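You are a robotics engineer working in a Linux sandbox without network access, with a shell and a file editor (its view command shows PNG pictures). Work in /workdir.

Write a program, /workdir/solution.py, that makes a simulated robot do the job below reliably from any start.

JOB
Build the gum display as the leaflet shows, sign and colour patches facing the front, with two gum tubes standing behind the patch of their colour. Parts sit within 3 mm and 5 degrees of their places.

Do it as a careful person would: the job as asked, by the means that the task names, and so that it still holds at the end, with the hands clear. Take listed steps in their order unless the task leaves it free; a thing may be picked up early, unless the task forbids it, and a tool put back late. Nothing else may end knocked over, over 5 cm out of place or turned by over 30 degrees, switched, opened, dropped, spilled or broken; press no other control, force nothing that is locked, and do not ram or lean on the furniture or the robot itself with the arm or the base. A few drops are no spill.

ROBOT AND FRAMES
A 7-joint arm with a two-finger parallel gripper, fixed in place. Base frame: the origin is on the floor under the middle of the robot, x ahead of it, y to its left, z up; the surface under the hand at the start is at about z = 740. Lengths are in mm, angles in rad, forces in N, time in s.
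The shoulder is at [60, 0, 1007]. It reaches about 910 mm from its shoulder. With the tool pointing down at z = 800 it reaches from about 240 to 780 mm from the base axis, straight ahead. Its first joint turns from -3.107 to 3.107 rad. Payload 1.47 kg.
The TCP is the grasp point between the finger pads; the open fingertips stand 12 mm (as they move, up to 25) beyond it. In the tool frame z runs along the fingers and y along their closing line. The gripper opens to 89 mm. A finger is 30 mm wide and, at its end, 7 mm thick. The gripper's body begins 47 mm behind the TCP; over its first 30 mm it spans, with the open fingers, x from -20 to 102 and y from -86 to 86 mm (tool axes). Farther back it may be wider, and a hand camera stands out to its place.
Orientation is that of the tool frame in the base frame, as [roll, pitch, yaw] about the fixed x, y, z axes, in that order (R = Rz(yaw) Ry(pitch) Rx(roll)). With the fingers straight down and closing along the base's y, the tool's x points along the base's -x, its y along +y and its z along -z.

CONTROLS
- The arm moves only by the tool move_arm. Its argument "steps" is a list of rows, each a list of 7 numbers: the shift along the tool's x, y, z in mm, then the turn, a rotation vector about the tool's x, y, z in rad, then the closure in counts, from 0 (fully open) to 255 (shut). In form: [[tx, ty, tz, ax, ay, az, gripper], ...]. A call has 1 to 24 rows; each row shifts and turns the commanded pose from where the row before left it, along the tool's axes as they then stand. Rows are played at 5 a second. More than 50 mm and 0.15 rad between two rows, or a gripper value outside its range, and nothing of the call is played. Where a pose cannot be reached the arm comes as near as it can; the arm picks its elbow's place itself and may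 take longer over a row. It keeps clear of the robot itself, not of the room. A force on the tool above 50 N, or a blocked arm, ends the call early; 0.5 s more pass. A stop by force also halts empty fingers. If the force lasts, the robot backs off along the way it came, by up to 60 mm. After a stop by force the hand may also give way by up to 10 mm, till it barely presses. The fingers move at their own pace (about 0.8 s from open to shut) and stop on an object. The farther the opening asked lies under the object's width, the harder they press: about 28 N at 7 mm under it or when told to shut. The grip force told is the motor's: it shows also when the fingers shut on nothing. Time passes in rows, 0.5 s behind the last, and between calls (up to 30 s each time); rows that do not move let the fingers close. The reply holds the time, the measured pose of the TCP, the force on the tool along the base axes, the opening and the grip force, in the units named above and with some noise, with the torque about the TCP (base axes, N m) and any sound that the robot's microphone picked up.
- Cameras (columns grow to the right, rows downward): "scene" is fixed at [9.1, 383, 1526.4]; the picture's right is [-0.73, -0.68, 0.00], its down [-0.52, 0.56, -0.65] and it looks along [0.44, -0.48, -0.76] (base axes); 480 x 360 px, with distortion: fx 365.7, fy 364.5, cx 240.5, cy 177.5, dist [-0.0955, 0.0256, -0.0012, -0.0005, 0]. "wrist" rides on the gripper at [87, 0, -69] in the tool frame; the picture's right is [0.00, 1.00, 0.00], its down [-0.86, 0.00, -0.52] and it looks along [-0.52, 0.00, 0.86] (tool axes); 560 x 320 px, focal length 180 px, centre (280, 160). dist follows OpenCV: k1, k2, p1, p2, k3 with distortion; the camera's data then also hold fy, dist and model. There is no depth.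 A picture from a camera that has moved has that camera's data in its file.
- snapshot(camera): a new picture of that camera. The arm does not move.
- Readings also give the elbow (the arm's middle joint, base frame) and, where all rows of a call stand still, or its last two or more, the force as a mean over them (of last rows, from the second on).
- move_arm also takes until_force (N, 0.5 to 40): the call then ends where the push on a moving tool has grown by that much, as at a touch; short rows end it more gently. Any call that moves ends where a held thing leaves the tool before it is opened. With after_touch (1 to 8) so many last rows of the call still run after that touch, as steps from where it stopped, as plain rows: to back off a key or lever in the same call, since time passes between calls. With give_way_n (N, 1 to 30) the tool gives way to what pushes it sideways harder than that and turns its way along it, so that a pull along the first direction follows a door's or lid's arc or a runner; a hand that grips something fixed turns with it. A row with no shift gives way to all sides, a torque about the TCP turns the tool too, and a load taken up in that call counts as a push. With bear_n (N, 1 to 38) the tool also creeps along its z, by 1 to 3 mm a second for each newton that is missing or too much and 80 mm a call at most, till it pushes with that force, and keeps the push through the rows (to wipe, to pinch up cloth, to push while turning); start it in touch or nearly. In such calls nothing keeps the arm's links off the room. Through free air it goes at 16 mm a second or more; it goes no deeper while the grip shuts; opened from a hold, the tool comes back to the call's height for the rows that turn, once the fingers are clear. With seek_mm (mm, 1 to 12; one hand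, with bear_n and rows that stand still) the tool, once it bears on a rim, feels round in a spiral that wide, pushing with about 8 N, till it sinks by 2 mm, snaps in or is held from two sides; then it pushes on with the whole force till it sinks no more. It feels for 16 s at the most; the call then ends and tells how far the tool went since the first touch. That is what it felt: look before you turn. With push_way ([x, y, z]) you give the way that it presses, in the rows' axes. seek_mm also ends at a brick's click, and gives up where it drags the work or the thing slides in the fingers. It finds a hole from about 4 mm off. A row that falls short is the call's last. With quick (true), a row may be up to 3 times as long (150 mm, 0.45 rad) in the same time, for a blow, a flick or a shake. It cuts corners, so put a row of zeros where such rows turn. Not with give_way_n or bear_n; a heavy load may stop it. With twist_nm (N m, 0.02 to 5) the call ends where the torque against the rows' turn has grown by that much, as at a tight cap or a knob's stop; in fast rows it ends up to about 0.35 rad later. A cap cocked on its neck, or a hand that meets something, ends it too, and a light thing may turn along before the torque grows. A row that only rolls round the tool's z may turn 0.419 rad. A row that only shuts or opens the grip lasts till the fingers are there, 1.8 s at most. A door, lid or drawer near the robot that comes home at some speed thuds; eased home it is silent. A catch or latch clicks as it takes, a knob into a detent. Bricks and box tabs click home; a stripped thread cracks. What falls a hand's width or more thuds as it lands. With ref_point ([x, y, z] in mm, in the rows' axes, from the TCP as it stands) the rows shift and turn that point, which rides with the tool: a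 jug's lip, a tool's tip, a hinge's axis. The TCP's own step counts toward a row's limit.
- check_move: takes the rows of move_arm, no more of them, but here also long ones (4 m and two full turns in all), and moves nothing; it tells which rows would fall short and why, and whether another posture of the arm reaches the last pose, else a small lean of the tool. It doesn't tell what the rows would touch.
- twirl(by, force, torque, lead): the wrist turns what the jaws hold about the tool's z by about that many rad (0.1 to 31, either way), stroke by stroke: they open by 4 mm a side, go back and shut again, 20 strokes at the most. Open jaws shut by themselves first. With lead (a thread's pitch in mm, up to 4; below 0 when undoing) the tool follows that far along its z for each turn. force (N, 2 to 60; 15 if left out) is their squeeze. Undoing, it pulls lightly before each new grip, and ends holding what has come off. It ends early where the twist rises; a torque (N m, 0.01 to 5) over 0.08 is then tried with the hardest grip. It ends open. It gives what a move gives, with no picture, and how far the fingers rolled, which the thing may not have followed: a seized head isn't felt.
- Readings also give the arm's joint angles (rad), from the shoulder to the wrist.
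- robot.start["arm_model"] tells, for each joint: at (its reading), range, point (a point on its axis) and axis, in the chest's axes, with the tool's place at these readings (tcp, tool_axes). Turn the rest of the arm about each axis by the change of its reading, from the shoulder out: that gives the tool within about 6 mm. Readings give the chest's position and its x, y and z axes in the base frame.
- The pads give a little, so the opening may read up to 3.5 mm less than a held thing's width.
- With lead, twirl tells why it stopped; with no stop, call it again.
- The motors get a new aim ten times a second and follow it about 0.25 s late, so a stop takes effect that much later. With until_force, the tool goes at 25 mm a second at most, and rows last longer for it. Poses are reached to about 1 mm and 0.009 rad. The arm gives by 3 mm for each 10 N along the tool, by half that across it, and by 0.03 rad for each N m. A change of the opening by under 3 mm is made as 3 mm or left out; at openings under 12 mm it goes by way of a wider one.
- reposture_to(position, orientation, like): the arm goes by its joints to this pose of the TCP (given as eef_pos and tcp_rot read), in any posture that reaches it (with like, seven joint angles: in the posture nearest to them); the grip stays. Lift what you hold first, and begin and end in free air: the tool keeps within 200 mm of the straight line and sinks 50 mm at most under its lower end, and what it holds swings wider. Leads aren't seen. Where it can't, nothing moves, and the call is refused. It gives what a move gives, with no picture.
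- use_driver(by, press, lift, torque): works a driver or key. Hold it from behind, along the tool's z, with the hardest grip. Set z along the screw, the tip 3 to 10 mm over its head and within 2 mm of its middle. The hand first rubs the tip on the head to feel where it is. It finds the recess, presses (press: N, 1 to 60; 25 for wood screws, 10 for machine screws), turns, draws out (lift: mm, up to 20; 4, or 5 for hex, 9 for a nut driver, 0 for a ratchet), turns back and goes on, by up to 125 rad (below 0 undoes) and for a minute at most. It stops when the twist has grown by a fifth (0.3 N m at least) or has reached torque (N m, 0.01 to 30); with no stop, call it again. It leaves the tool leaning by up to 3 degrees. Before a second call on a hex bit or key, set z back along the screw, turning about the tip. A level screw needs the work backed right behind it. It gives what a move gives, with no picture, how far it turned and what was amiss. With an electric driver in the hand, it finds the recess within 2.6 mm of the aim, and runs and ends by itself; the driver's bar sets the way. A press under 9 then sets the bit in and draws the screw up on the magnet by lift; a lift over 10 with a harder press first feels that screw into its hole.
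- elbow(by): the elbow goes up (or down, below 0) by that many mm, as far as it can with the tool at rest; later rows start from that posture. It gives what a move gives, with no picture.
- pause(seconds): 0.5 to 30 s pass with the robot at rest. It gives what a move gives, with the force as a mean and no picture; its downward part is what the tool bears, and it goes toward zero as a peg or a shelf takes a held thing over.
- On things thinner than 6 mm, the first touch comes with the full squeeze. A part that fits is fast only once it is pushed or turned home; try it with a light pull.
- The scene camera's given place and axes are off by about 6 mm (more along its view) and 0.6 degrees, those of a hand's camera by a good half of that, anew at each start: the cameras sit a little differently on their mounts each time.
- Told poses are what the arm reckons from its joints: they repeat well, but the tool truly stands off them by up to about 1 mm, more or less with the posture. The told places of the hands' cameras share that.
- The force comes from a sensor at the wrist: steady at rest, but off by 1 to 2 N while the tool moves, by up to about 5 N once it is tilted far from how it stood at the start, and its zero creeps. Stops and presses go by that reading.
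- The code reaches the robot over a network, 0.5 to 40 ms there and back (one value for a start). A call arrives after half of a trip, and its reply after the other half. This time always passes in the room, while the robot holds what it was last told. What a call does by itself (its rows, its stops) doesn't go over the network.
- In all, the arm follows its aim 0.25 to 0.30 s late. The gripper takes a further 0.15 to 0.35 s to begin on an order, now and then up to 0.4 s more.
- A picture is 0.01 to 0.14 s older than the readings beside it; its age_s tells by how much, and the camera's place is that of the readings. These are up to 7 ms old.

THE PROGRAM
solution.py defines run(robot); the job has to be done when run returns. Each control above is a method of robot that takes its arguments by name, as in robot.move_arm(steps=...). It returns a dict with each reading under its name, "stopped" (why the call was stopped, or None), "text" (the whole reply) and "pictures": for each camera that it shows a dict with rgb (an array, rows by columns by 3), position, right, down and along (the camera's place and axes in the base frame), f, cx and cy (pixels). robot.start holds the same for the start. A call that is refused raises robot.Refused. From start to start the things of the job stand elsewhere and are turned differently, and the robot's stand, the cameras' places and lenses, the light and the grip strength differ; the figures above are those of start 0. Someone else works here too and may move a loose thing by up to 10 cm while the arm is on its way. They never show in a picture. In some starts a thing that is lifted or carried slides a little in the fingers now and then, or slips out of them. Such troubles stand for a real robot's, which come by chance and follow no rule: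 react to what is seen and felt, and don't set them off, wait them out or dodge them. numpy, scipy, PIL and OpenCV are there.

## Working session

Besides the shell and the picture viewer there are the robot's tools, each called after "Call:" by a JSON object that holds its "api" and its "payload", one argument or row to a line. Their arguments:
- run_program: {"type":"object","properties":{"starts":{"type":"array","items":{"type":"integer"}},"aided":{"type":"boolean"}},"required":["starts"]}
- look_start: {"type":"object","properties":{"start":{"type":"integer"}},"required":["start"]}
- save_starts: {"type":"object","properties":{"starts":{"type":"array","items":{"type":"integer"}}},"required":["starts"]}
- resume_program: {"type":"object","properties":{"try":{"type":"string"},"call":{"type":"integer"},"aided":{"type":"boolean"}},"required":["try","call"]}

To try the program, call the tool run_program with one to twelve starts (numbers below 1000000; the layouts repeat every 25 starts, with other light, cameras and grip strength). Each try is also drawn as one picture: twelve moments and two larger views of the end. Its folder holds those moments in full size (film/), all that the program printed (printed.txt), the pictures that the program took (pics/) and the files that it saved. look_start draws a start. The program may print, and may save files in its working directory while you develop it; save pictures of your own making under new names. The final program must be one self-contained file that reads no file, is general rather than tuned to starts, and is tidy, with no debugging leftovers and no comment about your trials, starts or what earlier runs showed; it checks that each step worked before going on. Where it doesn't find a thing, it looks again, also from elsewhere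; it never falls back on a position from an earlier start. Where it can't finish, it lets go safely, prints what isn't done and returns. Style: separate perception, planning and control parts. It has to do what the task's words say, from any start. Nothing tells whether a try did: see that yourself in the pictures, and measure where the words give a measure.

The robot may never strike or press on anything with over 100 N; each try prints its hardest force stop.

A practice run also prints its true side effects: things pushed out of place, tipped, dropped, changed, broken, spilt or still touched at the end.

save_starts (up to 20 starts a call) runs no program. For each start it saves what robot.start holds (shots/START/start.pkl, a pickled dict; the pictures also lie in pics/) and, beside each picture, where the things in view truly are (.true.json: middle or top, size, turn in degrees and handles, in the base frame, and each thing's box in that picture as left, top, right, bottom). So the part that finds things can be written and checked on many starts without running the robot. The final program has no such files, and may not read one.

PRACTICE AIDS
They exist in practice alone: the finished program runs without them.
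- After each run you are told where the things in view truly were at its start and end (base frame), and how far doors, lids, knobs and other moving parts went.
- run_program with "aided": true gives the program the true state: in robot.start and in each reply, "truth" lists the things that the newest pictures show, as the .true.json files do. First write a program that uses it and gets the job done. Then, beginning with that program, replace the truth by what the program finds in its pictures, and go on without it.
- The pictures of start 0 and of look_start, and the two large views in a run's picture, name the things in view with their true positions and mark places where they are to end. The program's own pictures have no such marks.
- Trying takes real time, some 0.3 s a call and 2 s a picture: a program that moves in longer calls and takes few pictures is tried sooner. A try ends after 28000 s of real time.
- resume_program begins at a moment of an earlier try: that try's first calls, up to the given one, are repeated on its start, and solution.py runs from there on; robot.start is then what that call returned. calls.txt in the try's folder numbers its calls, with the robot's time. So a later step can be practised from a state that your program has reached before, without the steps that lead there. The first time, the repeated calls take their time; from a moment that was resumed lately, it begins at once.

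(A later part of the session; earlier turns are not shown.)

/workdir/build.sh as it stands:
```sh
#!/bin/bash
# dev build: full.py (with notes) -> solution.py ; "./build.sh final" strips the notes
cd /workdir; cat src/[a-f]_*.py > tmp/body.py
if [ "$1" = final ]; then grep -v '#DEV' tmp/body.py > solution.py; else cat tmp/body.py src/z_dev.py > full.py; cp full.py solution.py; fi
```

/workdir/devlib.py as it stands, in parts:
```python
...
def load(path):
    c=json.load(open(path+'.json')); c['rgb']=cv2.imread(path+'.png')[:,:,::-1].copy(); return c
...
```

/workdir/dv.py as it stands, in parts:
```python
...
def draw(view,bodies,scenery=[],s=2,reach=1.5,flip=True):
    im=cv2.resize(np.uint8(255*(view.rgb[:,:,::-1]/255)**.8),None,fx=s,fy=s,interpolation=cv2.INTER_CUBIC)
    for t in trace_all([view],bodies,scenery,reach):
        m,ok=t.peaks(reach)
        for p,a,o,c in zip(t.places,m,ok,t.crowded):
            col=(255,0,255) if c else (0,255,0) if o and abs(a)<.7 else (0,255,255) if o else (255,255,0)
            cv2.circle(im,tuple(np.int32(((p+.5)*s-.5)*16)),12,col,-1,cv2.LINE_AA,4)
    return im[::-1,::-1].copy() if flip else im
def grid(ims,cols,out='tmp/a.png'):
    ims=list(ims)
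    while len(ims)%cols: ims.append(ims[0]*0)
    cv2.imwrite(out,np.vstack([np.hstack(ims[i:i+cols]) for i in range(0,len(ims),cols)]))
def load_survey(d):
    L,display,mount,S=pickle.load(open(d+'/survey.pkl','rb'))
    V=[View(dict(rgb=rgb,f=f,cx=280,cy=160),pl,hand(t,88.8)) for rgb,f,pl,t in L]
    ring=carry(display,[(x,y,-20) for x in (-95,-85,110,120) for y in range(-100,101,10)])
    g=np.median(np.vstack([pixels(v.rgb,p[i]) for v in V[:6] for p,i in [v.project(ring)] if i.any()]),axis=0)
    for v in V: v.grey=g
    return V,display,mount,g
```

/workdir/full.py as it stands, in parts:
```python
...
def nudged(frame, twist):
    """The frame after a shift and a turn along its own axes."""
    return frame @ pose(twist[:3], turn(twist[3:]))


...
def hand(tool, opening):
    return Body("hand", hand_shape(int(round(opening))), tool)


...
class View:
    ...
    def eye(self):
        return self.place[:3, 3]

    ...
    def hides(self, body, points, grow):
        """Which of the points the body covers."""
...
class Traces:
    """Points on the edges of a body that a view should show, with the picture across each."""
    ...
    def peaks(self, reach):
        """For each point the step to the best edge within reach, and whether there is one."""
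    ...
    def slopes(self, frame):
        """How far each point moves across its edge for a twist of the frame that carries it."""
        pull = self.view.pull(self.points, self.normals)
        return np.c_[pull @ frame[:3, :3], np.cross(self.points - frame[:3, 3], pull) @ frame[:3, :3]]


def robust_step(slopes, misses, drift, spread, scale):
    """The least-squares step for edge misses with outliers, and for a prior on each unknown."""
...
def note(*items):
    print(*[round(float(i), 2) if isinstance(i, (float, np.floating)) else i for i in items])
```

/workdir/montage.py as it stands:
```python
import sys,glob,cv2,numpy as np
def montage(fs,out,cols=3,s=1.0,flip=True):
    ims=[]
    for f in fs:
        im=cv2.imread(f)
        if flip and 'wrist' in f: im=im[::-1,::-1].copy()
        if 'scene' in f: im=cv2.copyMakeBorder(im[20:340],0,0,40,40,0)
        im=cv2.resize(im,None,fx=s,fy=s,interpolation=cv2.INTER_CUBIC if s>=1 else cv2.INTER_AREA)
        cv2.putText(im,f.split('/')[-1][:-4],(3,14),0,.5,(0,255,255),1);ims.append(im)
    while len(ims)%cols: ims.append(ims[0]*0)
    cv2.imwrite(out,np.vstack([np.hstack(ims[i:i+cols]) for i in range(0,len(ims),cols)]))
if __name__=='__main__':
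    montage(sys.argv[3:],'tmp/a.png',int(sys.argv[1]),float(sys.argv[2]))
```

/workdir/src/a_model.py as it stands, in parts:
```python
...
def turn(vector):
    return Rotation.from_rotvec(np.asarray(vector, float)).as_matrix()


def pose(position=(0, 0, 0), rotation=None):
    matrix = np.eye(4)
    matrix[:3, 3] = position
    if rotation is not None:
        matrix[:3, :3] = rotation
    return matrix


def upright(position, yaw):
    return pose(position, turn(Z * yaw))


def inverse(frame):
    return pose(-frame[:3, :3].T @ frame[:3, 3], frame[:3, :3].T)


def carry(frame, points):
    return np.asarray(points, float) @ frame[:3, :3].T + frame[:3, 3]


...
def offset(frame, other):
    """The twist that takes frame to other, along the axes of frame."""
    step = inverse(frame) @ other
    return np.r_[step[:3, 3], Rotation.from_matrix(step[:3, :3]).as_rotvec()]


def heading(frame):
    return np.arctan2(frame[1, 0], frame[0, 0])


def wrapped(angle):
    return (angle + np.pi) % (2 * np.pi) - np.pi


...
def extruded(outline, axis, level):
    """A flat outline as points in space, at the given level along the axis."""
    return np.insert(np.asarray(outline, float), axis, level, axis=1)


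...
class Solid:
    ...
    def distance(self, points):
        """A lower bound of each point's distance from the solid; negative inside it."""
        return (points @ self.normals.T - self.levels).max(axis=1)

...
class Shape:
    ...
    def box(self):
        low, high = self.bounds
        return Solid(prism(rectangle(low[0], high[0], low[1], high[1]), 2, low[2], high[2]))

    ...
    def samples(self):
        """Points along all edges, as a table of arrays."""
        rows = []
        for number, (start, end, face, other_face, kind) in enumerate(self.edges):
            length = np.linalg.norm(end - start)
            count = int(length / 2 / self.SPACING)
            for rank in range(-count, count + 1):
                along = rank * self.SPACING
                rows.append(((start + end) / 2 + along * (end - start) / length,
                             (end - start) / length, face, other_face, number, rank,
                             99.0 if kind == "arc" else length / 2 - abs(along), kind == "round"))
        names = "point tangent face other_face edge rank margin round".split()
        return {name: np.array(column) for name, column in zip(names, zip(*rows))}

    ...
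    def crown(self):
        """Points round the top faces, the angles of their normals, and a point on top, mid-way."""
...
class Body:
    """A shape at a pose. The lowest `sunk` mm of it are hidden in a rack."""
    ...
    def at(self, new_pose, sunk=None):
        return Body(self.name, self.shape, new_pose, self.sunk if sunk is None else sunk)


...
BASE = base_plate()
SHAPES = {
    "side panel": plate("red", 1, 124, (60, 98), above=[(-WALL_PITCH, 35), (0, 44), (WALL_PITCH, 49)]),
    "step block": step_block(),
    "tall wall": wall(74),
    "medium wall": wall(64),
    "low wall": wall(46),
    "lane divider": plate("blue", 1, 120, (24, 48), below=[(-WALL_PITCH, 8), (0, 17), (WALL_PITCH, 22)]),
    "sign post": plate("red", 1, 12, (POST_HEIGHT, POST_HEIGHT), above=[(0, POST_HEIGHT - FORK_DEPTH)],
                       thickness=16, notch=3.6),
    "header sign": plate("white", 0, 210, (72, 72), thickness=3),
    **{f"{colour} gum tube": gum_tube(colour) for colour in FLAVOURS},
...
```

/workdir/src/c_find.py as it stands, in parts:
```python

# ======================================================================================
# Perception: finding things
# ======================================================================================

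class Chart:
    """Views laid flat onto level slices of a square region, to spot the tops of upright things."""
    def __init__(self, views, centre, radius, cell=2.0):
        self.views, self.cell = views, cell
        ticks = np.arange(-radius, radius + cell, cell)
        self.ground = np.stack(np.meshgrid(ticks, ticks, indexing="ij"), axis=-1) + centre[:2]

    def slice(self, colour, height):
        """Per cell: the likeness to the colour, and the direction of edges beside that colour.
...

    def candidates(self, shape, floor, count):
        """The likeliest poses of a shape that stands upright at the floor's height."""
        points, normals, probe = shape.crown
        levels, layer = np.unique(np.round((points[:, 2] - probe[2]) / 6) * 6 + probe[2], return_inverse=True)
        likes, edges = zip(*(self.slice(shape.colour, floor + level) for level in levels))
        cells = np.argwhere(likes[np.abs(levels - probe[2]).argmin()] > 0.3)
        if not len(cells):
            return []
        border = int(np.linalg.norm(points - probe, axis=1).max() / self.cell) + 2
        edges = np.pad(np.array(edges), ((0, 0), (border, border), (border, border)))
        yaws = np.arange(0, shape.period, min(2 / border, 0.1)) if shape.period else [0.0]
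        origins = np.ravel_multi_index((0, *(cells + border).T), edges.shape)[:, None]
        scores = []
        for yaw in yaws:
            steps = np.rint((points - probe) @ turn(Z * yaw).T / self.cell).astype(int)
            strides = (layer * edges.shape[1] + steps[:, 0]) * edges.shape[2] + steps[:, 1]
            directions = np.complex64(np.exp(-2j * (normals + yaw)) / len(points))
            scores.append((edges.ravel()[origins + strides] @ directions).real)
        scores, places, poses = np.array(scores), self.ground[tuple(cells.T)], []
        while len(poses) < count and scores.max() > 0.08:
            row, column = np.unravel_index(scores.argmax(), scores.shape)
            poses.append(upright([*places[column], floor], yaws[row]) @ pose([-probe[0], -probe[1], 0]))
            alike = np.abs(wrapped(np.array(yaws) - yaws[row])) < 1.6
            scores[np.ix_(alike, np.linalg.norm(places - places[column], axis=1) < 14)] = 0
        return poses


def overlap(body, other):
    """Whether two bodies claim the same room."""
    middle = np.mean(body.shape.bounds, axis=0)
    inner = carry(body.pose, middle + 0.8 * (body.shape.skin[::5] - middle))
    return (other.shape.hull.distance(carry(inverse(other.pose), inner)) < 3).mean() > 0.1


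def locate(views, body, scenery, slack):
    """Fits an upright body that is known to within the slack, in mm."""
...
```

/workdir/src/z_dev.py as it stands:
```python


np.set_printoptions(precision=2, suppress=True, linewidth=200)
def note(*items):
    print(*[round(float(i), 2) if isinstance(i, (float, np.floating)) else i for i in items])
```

View /workdir/tmp/a.png

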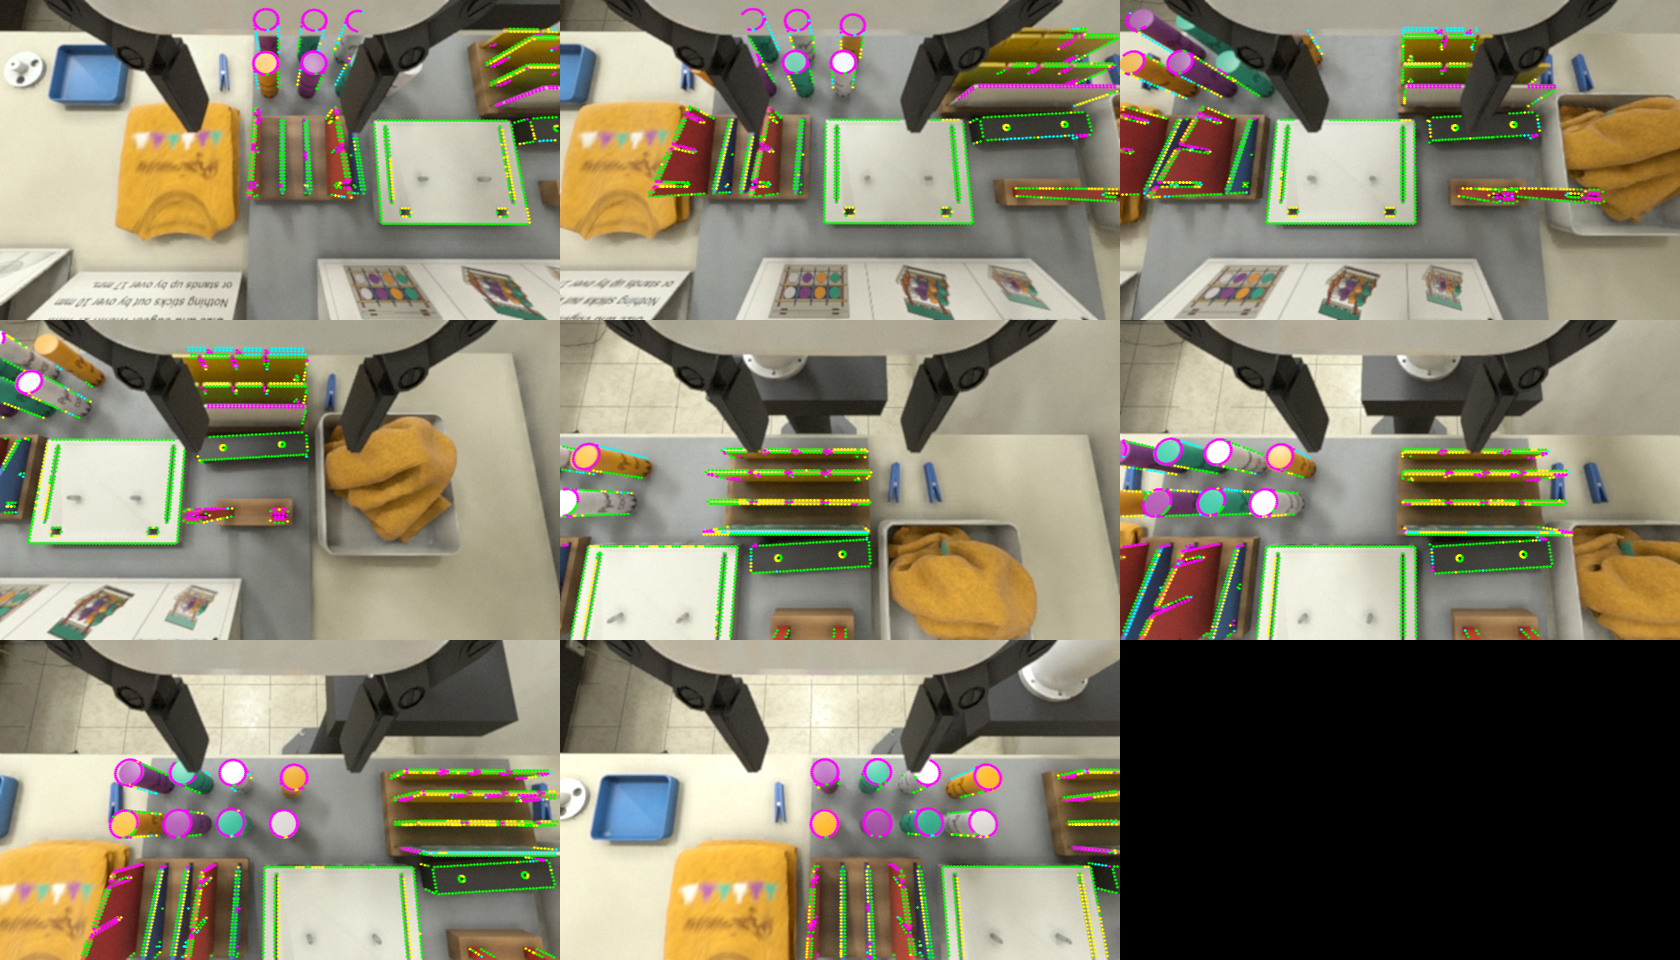

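```bash
cd /workdir; export OMP_NUM_THREADS=1 OPENBLAS_NUM_THREADS=1
python3 - <<'E'
s=open('src/a_model.py').read()
s=s.replace('''            count = int(length / 2 / self.SPACING)
''','''            count = int(length / 2 / self.SPACING)
            if kind == "arc":
                number = -1 - round(start[2])
''')
open('src/a_model.py','w').write(s)
s=open('src/c_find.py').read()
a=s.index('    def candidates(');b=s.index('def overlap(')
s=s[:a]+'''    def votes(self, shape, floor):
        """The places of the shape's top, its yaws, and how well each pair fits the edges."""
        points, normals, probe = shape.crown
        levels, layer = np.unique(np.round((points[:, 2] - probe[2]) / 6) * 6 + probe[2], return_inverse=True)
        likes, edges = zip(*(self.slice(shape.colour, floor + level) for level in levels))
        cells = np.argwhere(likes[np.abs(levels - probe[2]).argmin()] > 0.25)
        border = int(np.linalg.norm(points - probe, axis=1).max() / self.cell) + 2
        edges = np.pad(np.array(edges), ((0, 0), (border, border), (border, border)))
        yaws = np.arange(0, shape.period, min(2 / border, 0.1)) if shape.period else np.zeros(1)
        origins = np.ravel_multi_index((0, *(cells + border).T), edges.shape)[:, None]
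        scores = []
        for yaw in yaws:
            steps = np.rint((points - probe) @ turn(Z * yaw).T / self.cell).astype(int)
            strides = (layer * edges.shape[1] + steps[:, 0]) * edges.shape[2] + steps[:, 1]
            directions = np.complex64(np.exp(-2j * (normals + yaw)) / len(points))
            scores.append((edges.ravel()[origins + strides] @ directions).real)
        return extruded(self.ground[tuple(cells.T)], 2, floor + probe[2]), yaws, np.array(scores)

    def candidates(self, shape, floor, count, taken=()):
        """The likeliest poses of a shape that stands at the floor's height, away from known bodies."""
        if (shape, floor) not in self.ballots:
            self.ballots[shape, floor] = self.votes(shape, floor)
        places, yaws, scores = self.ballots[shape, floor]
        scores, poses = scores.copy(), []
        for body in taken:
            scores[:, body.shape.box.distance(carry(inverse(body.pose), places)) < 8] = 0
        while len(poses) < count and scores.max(initial=0) > 0.06:
            row, column = np.unravel_index(scores.argmax(), scores.shape)
            poses.append(upright(places[column], yaws[row]) @ pose(-shape.crown[2]))
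            alike = np.abs(wrapped(yaws - yaws[row])) < 1.6
            scores[np.ix_(alike, np.linalg.norm(places - places[column], axis=1) < 14)] = 0
        return poses

    def find(self, name, mat, known):
        """The best fit of an upright part of that name that isn't known yet, or None."""
        shape, (lift, sunk) = SHAPES[name], footing(name)
        best, body = 0.42, None
        for guess in self.candidates(shape, mat + lift, 3, known):
            views = sorted(self.views, key=lambda view: np.linalg.norm(view.eye - guess[:3, 3]))[:4]
            trial = Body(name, shape, guess, sunk)
            result = locate(views, trial, known, 4)
            note("   ", name, result.pose[:3, 3], np.degrees(heading(result.pose)), result.support, result.count)  #DEV
            trial = trial.at(result.pose)
            if result.support > best and result.count > 25 and not any(overlap(trial, other) for other in known):
                best, body = result.support, trial
        return body


'''+s[b:]
s=s.replace("self.views, self.cell = views, cell\n","self.views, self.cell, self.ballots = views, cell, {}\n")
open('src/c_find.py','w').write(s)
s=open('src/a_model.py').read()
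s=s.replace('''

# ======================================================================================
# The hand,''','''

def footing(name):
    """How high a waiting part stands over the mat, and how much of it its rack hides."""
    if name.endswith(("tube", "block")):
        return 0.0, 1.0
    return 4.0, 18.0 if name == "sign post" else 12.0


# ======================================================================================
# The hand,''')
open('src/a_model.py','w').write(s)
E
./build.sh
cat > t_survey.py <<'E'
from dv import *
import sys,full
for d in sys.argv[1:]:
    V,display,mount,g=load_survey(d);print(d,g)
    chart=Chart(V[6:],display[:3,3],420);known=[Body('base',BASE,display,-5)];t=time.time()
    for name,n in (('sign post',2),('side panel',2),('teal gum tube',2),('orange gum tube',2),('purple gum tube',2),('white gum tube',2),('tall wall',1),('medium wall',1),('low wall',1),('header sign',1),('lane divider',3),('step block',1)):
      for k in range(n):
        log=[];full.note=lambda *a:log.append('%.2f/%d'%a[-2:])
        b=chart.find(name,display[2,3]-21,known)
        if b is None: print(name,'NONE',log);continue
        o=offset(display,b.pose);print('  %-16s'%name,o[:3],'%.1f'%np.degrees(o[5]),*log);known.append(b)
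    print(time.time()-t)
    pickle.dump([(b.name,b.pose,b.sunk) for b in known],open(d+'/known.pkl','wb'))
grid([draw(v,known,s=2) for v in V[10:]],2)
E
python3 t_survey.py runs/012_start{16,0,4,19}
```

```text
runs/012_start16 [106.92 107.08 101.46]
  sign post        [ 45.81 270.   -17.64] -1.3 0.66/55 0.63/45 0.67/56
  sign post        [ 46.29 189.77 -17.53] -1.8 0.66/55 0.63/45 0.28/22
  side panel       [ -13.15 -304.01  -17.98] 0.2 0.75/172 0.78/179 0.44/109
  side panel       [ -12.3  -190.05  -17.59] -0.0 0.75/172 0.44/109 0.12/5
  teal gum tube    [-136.58 -153.04  -22.62] 0.1 0.85/112 0.42/68 0.10/17
teal gum tube NONE ['0.42/68', '0.10/17', '0.13/21']
  orange gum tube  [-136.77 -289.05  -22.4 ] 0.1 0.74/101 0.54/101 0.24/32
  orange gum tube  [-196.98  -71.97  -23.62] 0.1 0.54/101 0.24/32 0.19/17
  purple gum tube  [-136.76 -222.01  -23.2 ] 0.1 0.86/121 0.41/58 0.11/16
purple gum tube NONE ['0.41/58', '0.11/16', '0.11/17']
  white gum tube   [-136.37  -85.4   -22.58] 0.1 0.90/169 0.67/118 0.48/68
  white gum tube   [-204.81 -153.17  -22.73] 0.1 0.67/118 0.48/68 0.43/69
  tall wall        [-177.4   203.53  -18.65] -0.0 0.68/206 0.67/205 0.52/159
  medium wall      [-138.79  202.88  -17.49] 179.9 0.62/178 0.62/175 0.41/128
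  low wall         [-215.18  201.29  -19.59] 179.8 0.44/93 0.45/96 0.39/71
  header sign      [-101.92  193.72  -15.44] 0.1 0.45/112 0.46/115 0.48/117
  lane divider     [ -13.09 -152.35  -18.15] 0.2 0.84/164 0.63/132 0.58/115
  lane divider     [ -13.09 -265.95  -16.92] -0.0 0.63/132 0.58/115 0.51/114
  lane divider     [ -13.22 -227.89  -17.05] 0.1 0.59/108 0.32/54 0.56/98
  step block       [-59.87 226.73 -21.99] 3.3 0.72/277 0.55/212 0.60/233
10.63799262046814
runs/012_start0 [95.12 92.63 87.92]
  sign post        [ 45.99 190.44 -17.15] 179.1 0.83/73 0.90/78 0.84/73
  sign post        [ 46.42 270.54 -17.37] -1.2 0.84/73 0.85/74 0.29/23
  side panel       [ -12.73 -190.34  -15.63] 0.2 0.93/219 0.90/209 0.66/166
  side panel       [ -12.98 -304.64  -16.01] 0.5 0.90/209 0.54/129 0.45/102
  teal gum tube    [-136.87 -153.54  -21.98] -0.1 0.86/117 0.84/138 0.12/23
  teal gum tube    [-204.36 -222.    -21.68] -0.1 0.84/138 0.12/23 0.11/16
  orange gum tube  [-137.14 -289.57  -21.26] -0.1 0.88/164 0.90/128 0.31/43
  orange gum tube  [-197.18  -67.68  -21.83] -0.1 0.88/164 0.31/43 0.25/23
  purple gum tube  [-204.48 -289.7   -21.69] -0.1 0.79/105 0.81/118 0.18/24
  purple gum tube  [-136.72 -222.01  -22.03] -0.1 0.79/105 0.13/14 0.10/14
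  white gum tube   [-136.59  -85.5   -21.72] -0.1 0.97/183 0.90/164 0.27/29
  white gum tube   [-214.42 -150.53  -21.66] -0.1 0.90/164 0.27/29 0.29/40
  tall wall        [-176.92  202.86  -16.74] -0.0 0.93/278 0.92/275 0.60/179
  medium wall      [-138.42  202.7   -16.86] 0.0 0.96/306 0.95/305 0.68/212
  low wall         [-214.79  202.88  -17.08] 0.0 0.99/239 0.98/238 0.83/201
  header sign      [-100.63  201.74  -14.24] 0.1 0.96/244 0.96/242 0.88/220
  lane divider     [ -13.08 -266.49  -16.43] -0.0 0.98/206 0.96/194 0.86/197
  lane divider     [ -12.87 -152.56  -17.09] 0.0 0.96/194 0.90/179 0.91/172
  lane divider     [ -12.82 -228.41  -16.5 ] 0.1 0.95/175 0.82/157 0.89/163
  step block       [-32.58 229.66 -21.16] 0.1 0.90/385 0.41/65 0.43/98
10.916301012039185
runs/012_start4 [94.92 94.19 95.96]
  sign post        [ 45.98 269.37 -17.73] 0.5 0.87/76 0.75/66 0.11/18
  sign post        [ 45.48 189.69 -17.1 ] 1.1 0.75/66 0.11/18 0.26/21
  side panel       [ -12.4  -304.46  -15.96] 0.4 0.89/207 0.90/198 0.61/151
  side panel       [ -12.03 -190.57  -15.48] 0.1 0.89/207 0.61/151 0.28/62
  teal gum tube    [-135.97 -153.56  -21.63] -44.9 0.82/117 0.74/121 0.11/20
  teal gum tube    [-203.72 -221.78  -21.86] -44.9 0.74/121 0.11/20 0.08/13
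  orange gum tube  [-136.05 -289.4   -21.32] -44.9 0.80/123 0.77/149 0.11/20
  orange gum tube  [-204.03  -85.75  -22.14] -44.9 0.77/149 0.11/20 0.25/34
  purple gum tube  [-194.97 -280.69  -22.62] -44.9 0.75/98 0.76/100 0.18/21
  purple gum tube  [-135.99 -221.74  -21.91] -44.9 0.75/98 0.12/15 0.09/13
  white gum tube   [-136.15  -85.52  -21.5 ] -44.9 0.95/179 0.88/159 0.19/34
  white gum tube   [-204.1  -153.47  -21.77] -44.9 0.88/159 0.19/34 0.22/24
  tall wall        [-177.42  202.57  -17.43] 0.0 0.86/255 0.61/185 0.53/158
  medium wall      [-138.83  203.11  -16.83] -0.2 0.67/207 0.43/137 0.58/173
  low wall         [-214.5   203.48  -17.18] -0.0 0.90/202 0.71/160 0.84/186
  header sign      [-100.96  201.89  -14.4 ] -0.1 0.66/164 0.56/140 0.58/136
  lane divider     [ -12.18 -152.44  -16.85] -0.0 0.93/195 0.97/194 0.79/174
  lane divider     [ -12.37 -266.38  -16.51] -0.3 0.93/195 0.79/174 0.89/178
  lane divider     [ -12.49 -228.18  -16.56] -0.0 0.90/170 0.32/58 0.84/161
  step block       [-46.89 213.34 -21.1 ] -2.6 0.90/352 0.69/270 0.68/269
11.168104410171509
runs/012_start19 [85.31 87.03 88.22]
  sign post        [ 46.84 189.77 -17.38] 0.1 0.75/79 0.83/87 0.38/30
  sign post        [ 46.92 270.19 -18.03] -0.9 0.78/80 0.24/9 0.10/19
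  side panel       [ -12.42 -190.55  -15.64] 0.1 0.86/197 0.81/190 0.54/120
  side panel       [ -12.71 -305.06  -16.74] 0.7 0.81/190 0.48/117 0.32/73
  teal gum tube    [-136.44 -153.66  -21.91] -45.0 0.88/131 0.74/115 0.11/21
  teal gum tube    [-204.08 -222.5   -22.3 ] -45.0 0.74/115 0.11/21 0.06/9
  orange gum tube  [-118.65 -280.58  -21.69] -45.0 0.85/125 0.74/144 0.11/21
  orange gum tube  [-204.87  -86.23  -22.23] -45.0 0.74/144 0.11/21 0.24/33
  purple gum tube  [-136.5  -222.17  -22.2 ] -45.0 0.80/101 0.73/105 0.14/18
  purple gum tube  [-204.84 -290.27  -22.9 ] -45.0 0.73/105 0.14/18 0.09/11
  white gum tube   [-136.56  -85.89  -21.56] -45.0 0.98/185 0.89/161 0.20/34
  white gum tube   [-204.7  -153.84  -21.74] -45.0 0.89/161 0.20/34 0.16/30
  tall wall        [-177.36  202.3   -17.15] -0.1 0.95/286 0.67/203 0.59/174
  medium wall      [-138.94  202.62  -17.23] -0.1 0.74/215 0.48/148 0.58/176
  low wall         [-214.98  202.46  -18.14] -0.1 0.85/188 0.80/174 0.69/152
  header sign      [-100.82  201.78  -14.25] 0.0 0.56/141 0.57/145 0.47/112
  lane divider     [ -13.06 -152.59  -17.14] 0.0 0.85/181 0.96/197 0.79/155
  lane divider     [ -13.24 -266.54  -16.94] -0.2 0.85/181 0.79/155 0.70/157
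  lane divider     [ -13.47 -228.27  -16.82] -0.1 0.80/148 0.29/51 0.68/126
  step block       [-32.89 229.34 -21.65] 0.1 0.83/333 0.39/120 0.37/108
10.956321954727173
```

```bash
cd /workdir; for n in 0 4 16 19; do cat runs/012_start$n/pics/000_wrist.json | tr -d ' \n'; echo; done; python3 - <<'E'
import pickle
for n in range(25):
    p=pickle.load(open(f'shots/{n}/start.pkl','rb'))['pictures']['wrist'];print(n,{k:v for k,v in p.items() if k not in('rgb','position','right','down','along')})
E
```

```text
{"position":[193.0,-287.6,1139.1],"right":[0.0011,1.0,-0.0016],"down":[0.8569,-0.0002,0.5155],"along":[0.5154,-0.0019,-0.8569],"f":180.4,"cx":280.0,"cy":160.0,"age_s":0.042}
{"position":[372.5,-67.6,1136.0],"right":[-0.0005,1.0,0.0002],"down":[0.8561,0.0003,0.5168],"along":[0.5168,0.0004,-0.8561],"f":180.4,"cx":280.0,"cy":160.0,"age_s":0.041}
{"position":[126.5,-320.6,1098.3],"right":[-0.0,1.0,0.0016],"down":[0.8554,-0.0008,0.518],"along":[0.518,0.0014,-0.8554],"f":180.4,"cx":280.0,"cy":160.0,"age_s":0.021}
{"position":[367.9,-88.0,1112.6],"right":[-0.0044,1.0,-0.0015],"down":[0.8558,0.0045,0.5174],"along":[0.5174,0.001,-0.8558],"f":180.4,"cx":280.0,"cy":160.0,"age_s":0.024}
0 {'f': 180.4, 'cx': 280.0, 'cy': 160.0, 'age_s': 0.042}
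1 {'f': 180.4, 'cx': 280.0, 'cy': 160.0, 'age_s': 0.081}
2 {'f': 180.4, 'cx': 280.0, 'cy': 160.0, 'age_s': 0.114}
3 {'f': 180.4, 'cx': 280.0, 'cy': 160.0, 'age_s': 0.033}
4 {'f': 180.4, 'cx': 280.0, 'cy': 160.0, 'age_s': 0.041}
5 {'f': 180.4, 'cx': 280.0, 'cy': 160.0, 'age_s': 0.054}
6 {'f': 180.4, 'cx': 280.0, 'cy': 160.0, 'age_s': 0.018}
7 {'f': 180.4, 'cx': 280.0, 'cy': 160.0, 'age_s': 0.018}
8 {'f': 180.4, 'cx': 280.0, 'cy': 160.0, 'age_s': 0.032}
9 {'f': 180.4, 'cx': 280.0, 'cy': 160.0, 'age_s': 0.044}
10 {'f': 180.4, 'cx': 280.0, 'cy': 160.0, 'age_s': 0.04}
11 {'f': 180.4, 'cx': 280.0, 'cy': 160.0, 'age_s': 0.088}
12 {'f': 180.4, 'cx': 280.0, 'cy': 160.0, 'age_s': 0.025}
13 {'f': 180.4, 'cx': 280.0, 'cy': 160.0, 'age_s': 0.039}
14 {'f': 180.4, 'cx': 280.0, 'cy': 160.0, 'age_s': 0.077}
15 {'f': 180.4, 'cx': 280.0, 'cy': 160.0, 'age_s': 0.08}
16 {'f': 180.4, 'cx': 280.0, 'cy': 160.0, 'age_s': 0.021}
17 {'f': 180.4, 'cx': 280.0, 'cy': 160.0, 'age_s': 0.11}
18 {'f': 180.4, 'cx': 280.0, 'cy': 160.0, 'age_s': 0.029}
19 {'f': 180.4, 'cx': 280.0, 'cy': 160.0, 'age_s': 0.024}
20 {'f': 180.4, 'cx': 280.0, 'cy': 160.0, 'age_s': 0.033}
21 {'f': 180.4, 'cx': 280.0, 'cy': 160.0, 'age_s': 0.115}
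22 {'f': 180.4, 'cx': 280.0, 'cy': 160.0, 'age_s': 0.036}
23 {'f': 180.4, 'cx': 280.0, 'cy': 160.0, 'age_s': 0.045}
24 {'f': 180.4, 'cx': 280.0, 'cy': 160.0, 'age_s': 0.018}
```

```bash
cd /workdir; export OMP_NUM_THREADS=1 OPENBLAS_NUM_THREADS=1
cat > ba4.py <<'E'
from dv import *
import sys
for d in sys.argv[1:]:
  for lens in (0,1):
    V,display,mount,g=load_survey(d)
    W=[Body(n,BASE if n=='base' else SHAPES[n],p,s) for n,p,s in pickle.load(open(d+'/known.pkl','rb'))];W0=[b.at(b.pose) for b in W]
    T=[v.hand.pose for v in V];m0=mount.copy();nb,nv=len(W),len(V);L=np.zeros(5);corr=[np.eye(4) for _ in T]
    for it,reach in enumerate((3,2.5,2,1.5,1.2,1.2)):
        for v,t,c in zip(V,T,corr):
            v.place=t@c@mount;v.focal=180.4*(1+L[0])*np.array([1,1+L[4]]);v.centre=np.array([279.5,159.5])+L[1:3];v.lens=[L[3],0,0,0,0]
        J=[];r=[]
        for i,v in enumerate(V):
            for j,b in enumerate(W):
                tr=Traces(v,b,[o for o in W if o is not b],reach,5)
                if not len(tr): continue
                m,ok=tr.peaks(reach);ok&=~tr.crowded
                A=np.zeros((len(tr),6*(1+nb+nv)+5));A[:,:6]=-tr.slopes(v.place);A[:,6+6*j:12+6*j]=tr.slopes(b.pose);A[:,6*(1+nb+i):6*(2+nb+i)]=-tr.slopes(T[i]@corr[i])
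                q=tr.places-v.centre;rad=(q*tr.normals).sum(1)
                A[:,-5:]=np.c_[rad,tr.normals,rad*(q**2).sum(1)/180.4**2,q[:,1]*tr.normals[:,1]]
                J.append(A[ok]);r.append(m[ok])
        J=np.vstack(J);r=np.concatenate(r)
        sv=[.01]*3+[1e-5]*3 if it<5 else [.3]*3+[.001]*3
        spread=np.r_[[5]*3,[.02]*3,np.tile([3,3,3,.003,.003,.01],nb),np.tile(sv,nv),np.array([.02,3,3,.02,.01])*(1 if lens else 1e-5)]
        drift=np.r_[offset(m0,mount),np.concatenate([offset(a.pose,b.pose) for a,b in zip(W0,W)]),np.concatenate([offset(np.eye(4),c) for c in corr]),L]
        st,_=robust_step(J,r,drift,spread,reach/2.5)
        mount=nudged(mount,st[:6]);L+=st[-5:]
        for j,b in enumerate(W): b.pose=nudged(b.pose,st[6+6*j:12+6*j])
        corr=[nudged(c,st[6*(1+nb+i):6*(2+nb+i)]) for i,c in enumerate(corr)]
        if it in(4,5): print(d,lens,it,len(r),'med %.3f'%np.median(abs(r-J@st)),offset(m0,mount)*[1,1,1,1e3,1e3,1e3],L*[100,1,1,100,100],W[0].position)
    print('   view corr rms',np.array([offset(np.eye(4),c) for c in corr]).std(0)*[1,1,1,1e3,1e3,1e3])
E
python3 ba4.py runs/012_start{16,0,4,19}
```

```text
runs/012_start16 0 4 7843 med 0.299 [ 0.47  0.78 -0.26  2.41 -1.32 -1.04] [-0.  0. -0. -0.  0.] [ 494.32 -145.47  770.36]
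runs/012_start16 0 5 7685 med 0.265 [ 0.54  0.72 -0.17  2.21 -1.74 -1.26] [-0. -0.  0.  0. -0.] [ 494.34 -145.41  770.47]
   view corr rms [0.13 0.23 0.09 0.57 0.65 0.5 ]
runs/012_start16 1 4 7845 med 0.303 [ 0.49  0.58  1.13  3.61 -1.17 -1.1 ] [-0.61  0.04 -0.37  0.03  0.06] [ 494.33 -145.48  770.63]
runs/012_start16 1 5 7718 med 0.259 [ 0.29  1.21  0.85  2.62 -1.56 -1.22] [-0.44 -0.13  0.28  0.03 -0.02] [ 494.38 -145.41  770.6 ]
   view corr rms [0.15 0.21 0.1  0.59 0.55 0.58]
runs/012_start0 0 4 9525 med 0.238 [ 0.14  0.04  0.66  0.41 -0.64 -0.2 ] [-0. -0.  0. -0. -0.] [495.02 -44.59 769.85]
runs/012_start0 0 5 9528 med 0.197 [ 0.38  0.03 -0.2  -0.31 -1.26  0.18] [-0. -0. -0. -0. -0.] [494.91 -44.56 770.66]
   view corr rms [0.23 0.3  0.2  0.69 0.4  0.6 ]
runs/012_start0 1 4 9514 med 0.233 [-0.4   0.21  0.73  0.27 -0.89 -0.14] [ 0.03 -0.46  0.16 -0.05 -0.05] [495.05 -44.63 769.81]
runs/012_start0 1 5 9504 med 0.194 [ 0.07  0.24  0.41  0.47 -1.2   0.25] [-0.18 -0.21 -0.01 -0.04 -0.09] [494.93 -44.57 770.65]
   view corr rms [0.22 0.23 0.2  0.62 0.42 0.61]
runs/012_start4 0 4 9453 med 0.272 [ 0.38 -0.3   0.65 -1.16 -1.14 -3.47] [ 0.  0. -0.  0. -0.] [487.03 353.65 771.27]
runs/012_start4 0 5 9406 med 0.229 [ 0.45 -0.14 -0.18 -1.29 -1.46 -3.23] [-0. -0.  0. -0. -0.] [487.07 353.63 771.66]
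   view corr rms [0.19 0.29 0.18 0.7  0.71 0.76]
runs/012_start4 1 4 9446 med 0.272 [ 0.84 -0.26 -0.01 -0.84 -0.99 -3.52] [ 0.3   0.36 -0.04  0.03 -0.07] [487.03 353.68 771.09]
runs/012_start4 1 5 9417 med 0.233 [ 0.55  0.09 -0.11 -1.03 -1.46 -3.18] [-0.02  0.08  0.09 -0.01 -0.04] [487.06 353.63 771.7 ]
   view corr rms [0.19 0.28 0.19 0.76 0.7  0.76]
runs/012_start19 0 4 8993 med 0.289 [-0.1  -0.09  0.54  0.16  0.35 -1.32] [ 0.  0.  0. -0. -0.] [593.59 319.27 770.95]
runs/012_start19 0 5 8961 med 0.251 [ 0.02  0.2  -0.07  0.17 -0.13 -1.07] [-0. -0.  0. -0. -0.] [593.49 319.17 771.72]
   view corr rms [0.2  0.21 0.22 0.8  0.31 0.37]
runs/012_start19 1 4 8962 med 0.287 [-0.13  0.12 -0.57 -0.59  0.33 -1.34] [ 0.52 -0.02  0.29 -0.03 -0.06] [593.59 319.26 770.73]
runs/012_start19 1 5 8941 med 0.252 [-0.4   0.88 -0.09 -0.22 -0.29 -1.09] [-0.03 -0.33  0.53 -0.05 -0.07] [593.51 319.17 771.84]
   view corr rms [0.19 0.21 0.23 0.87 0.39 0.41]
```

```bash
cd /workdir; python3 montage.py 3 1 $(for n in 0 4 16 19; do ls runs/012_start$n/pics/*wrist.png | tail -4 | head -1; done) shots/{1,2,3,5,6}/pics/000_wrist.png
```

```text
(no output)
```

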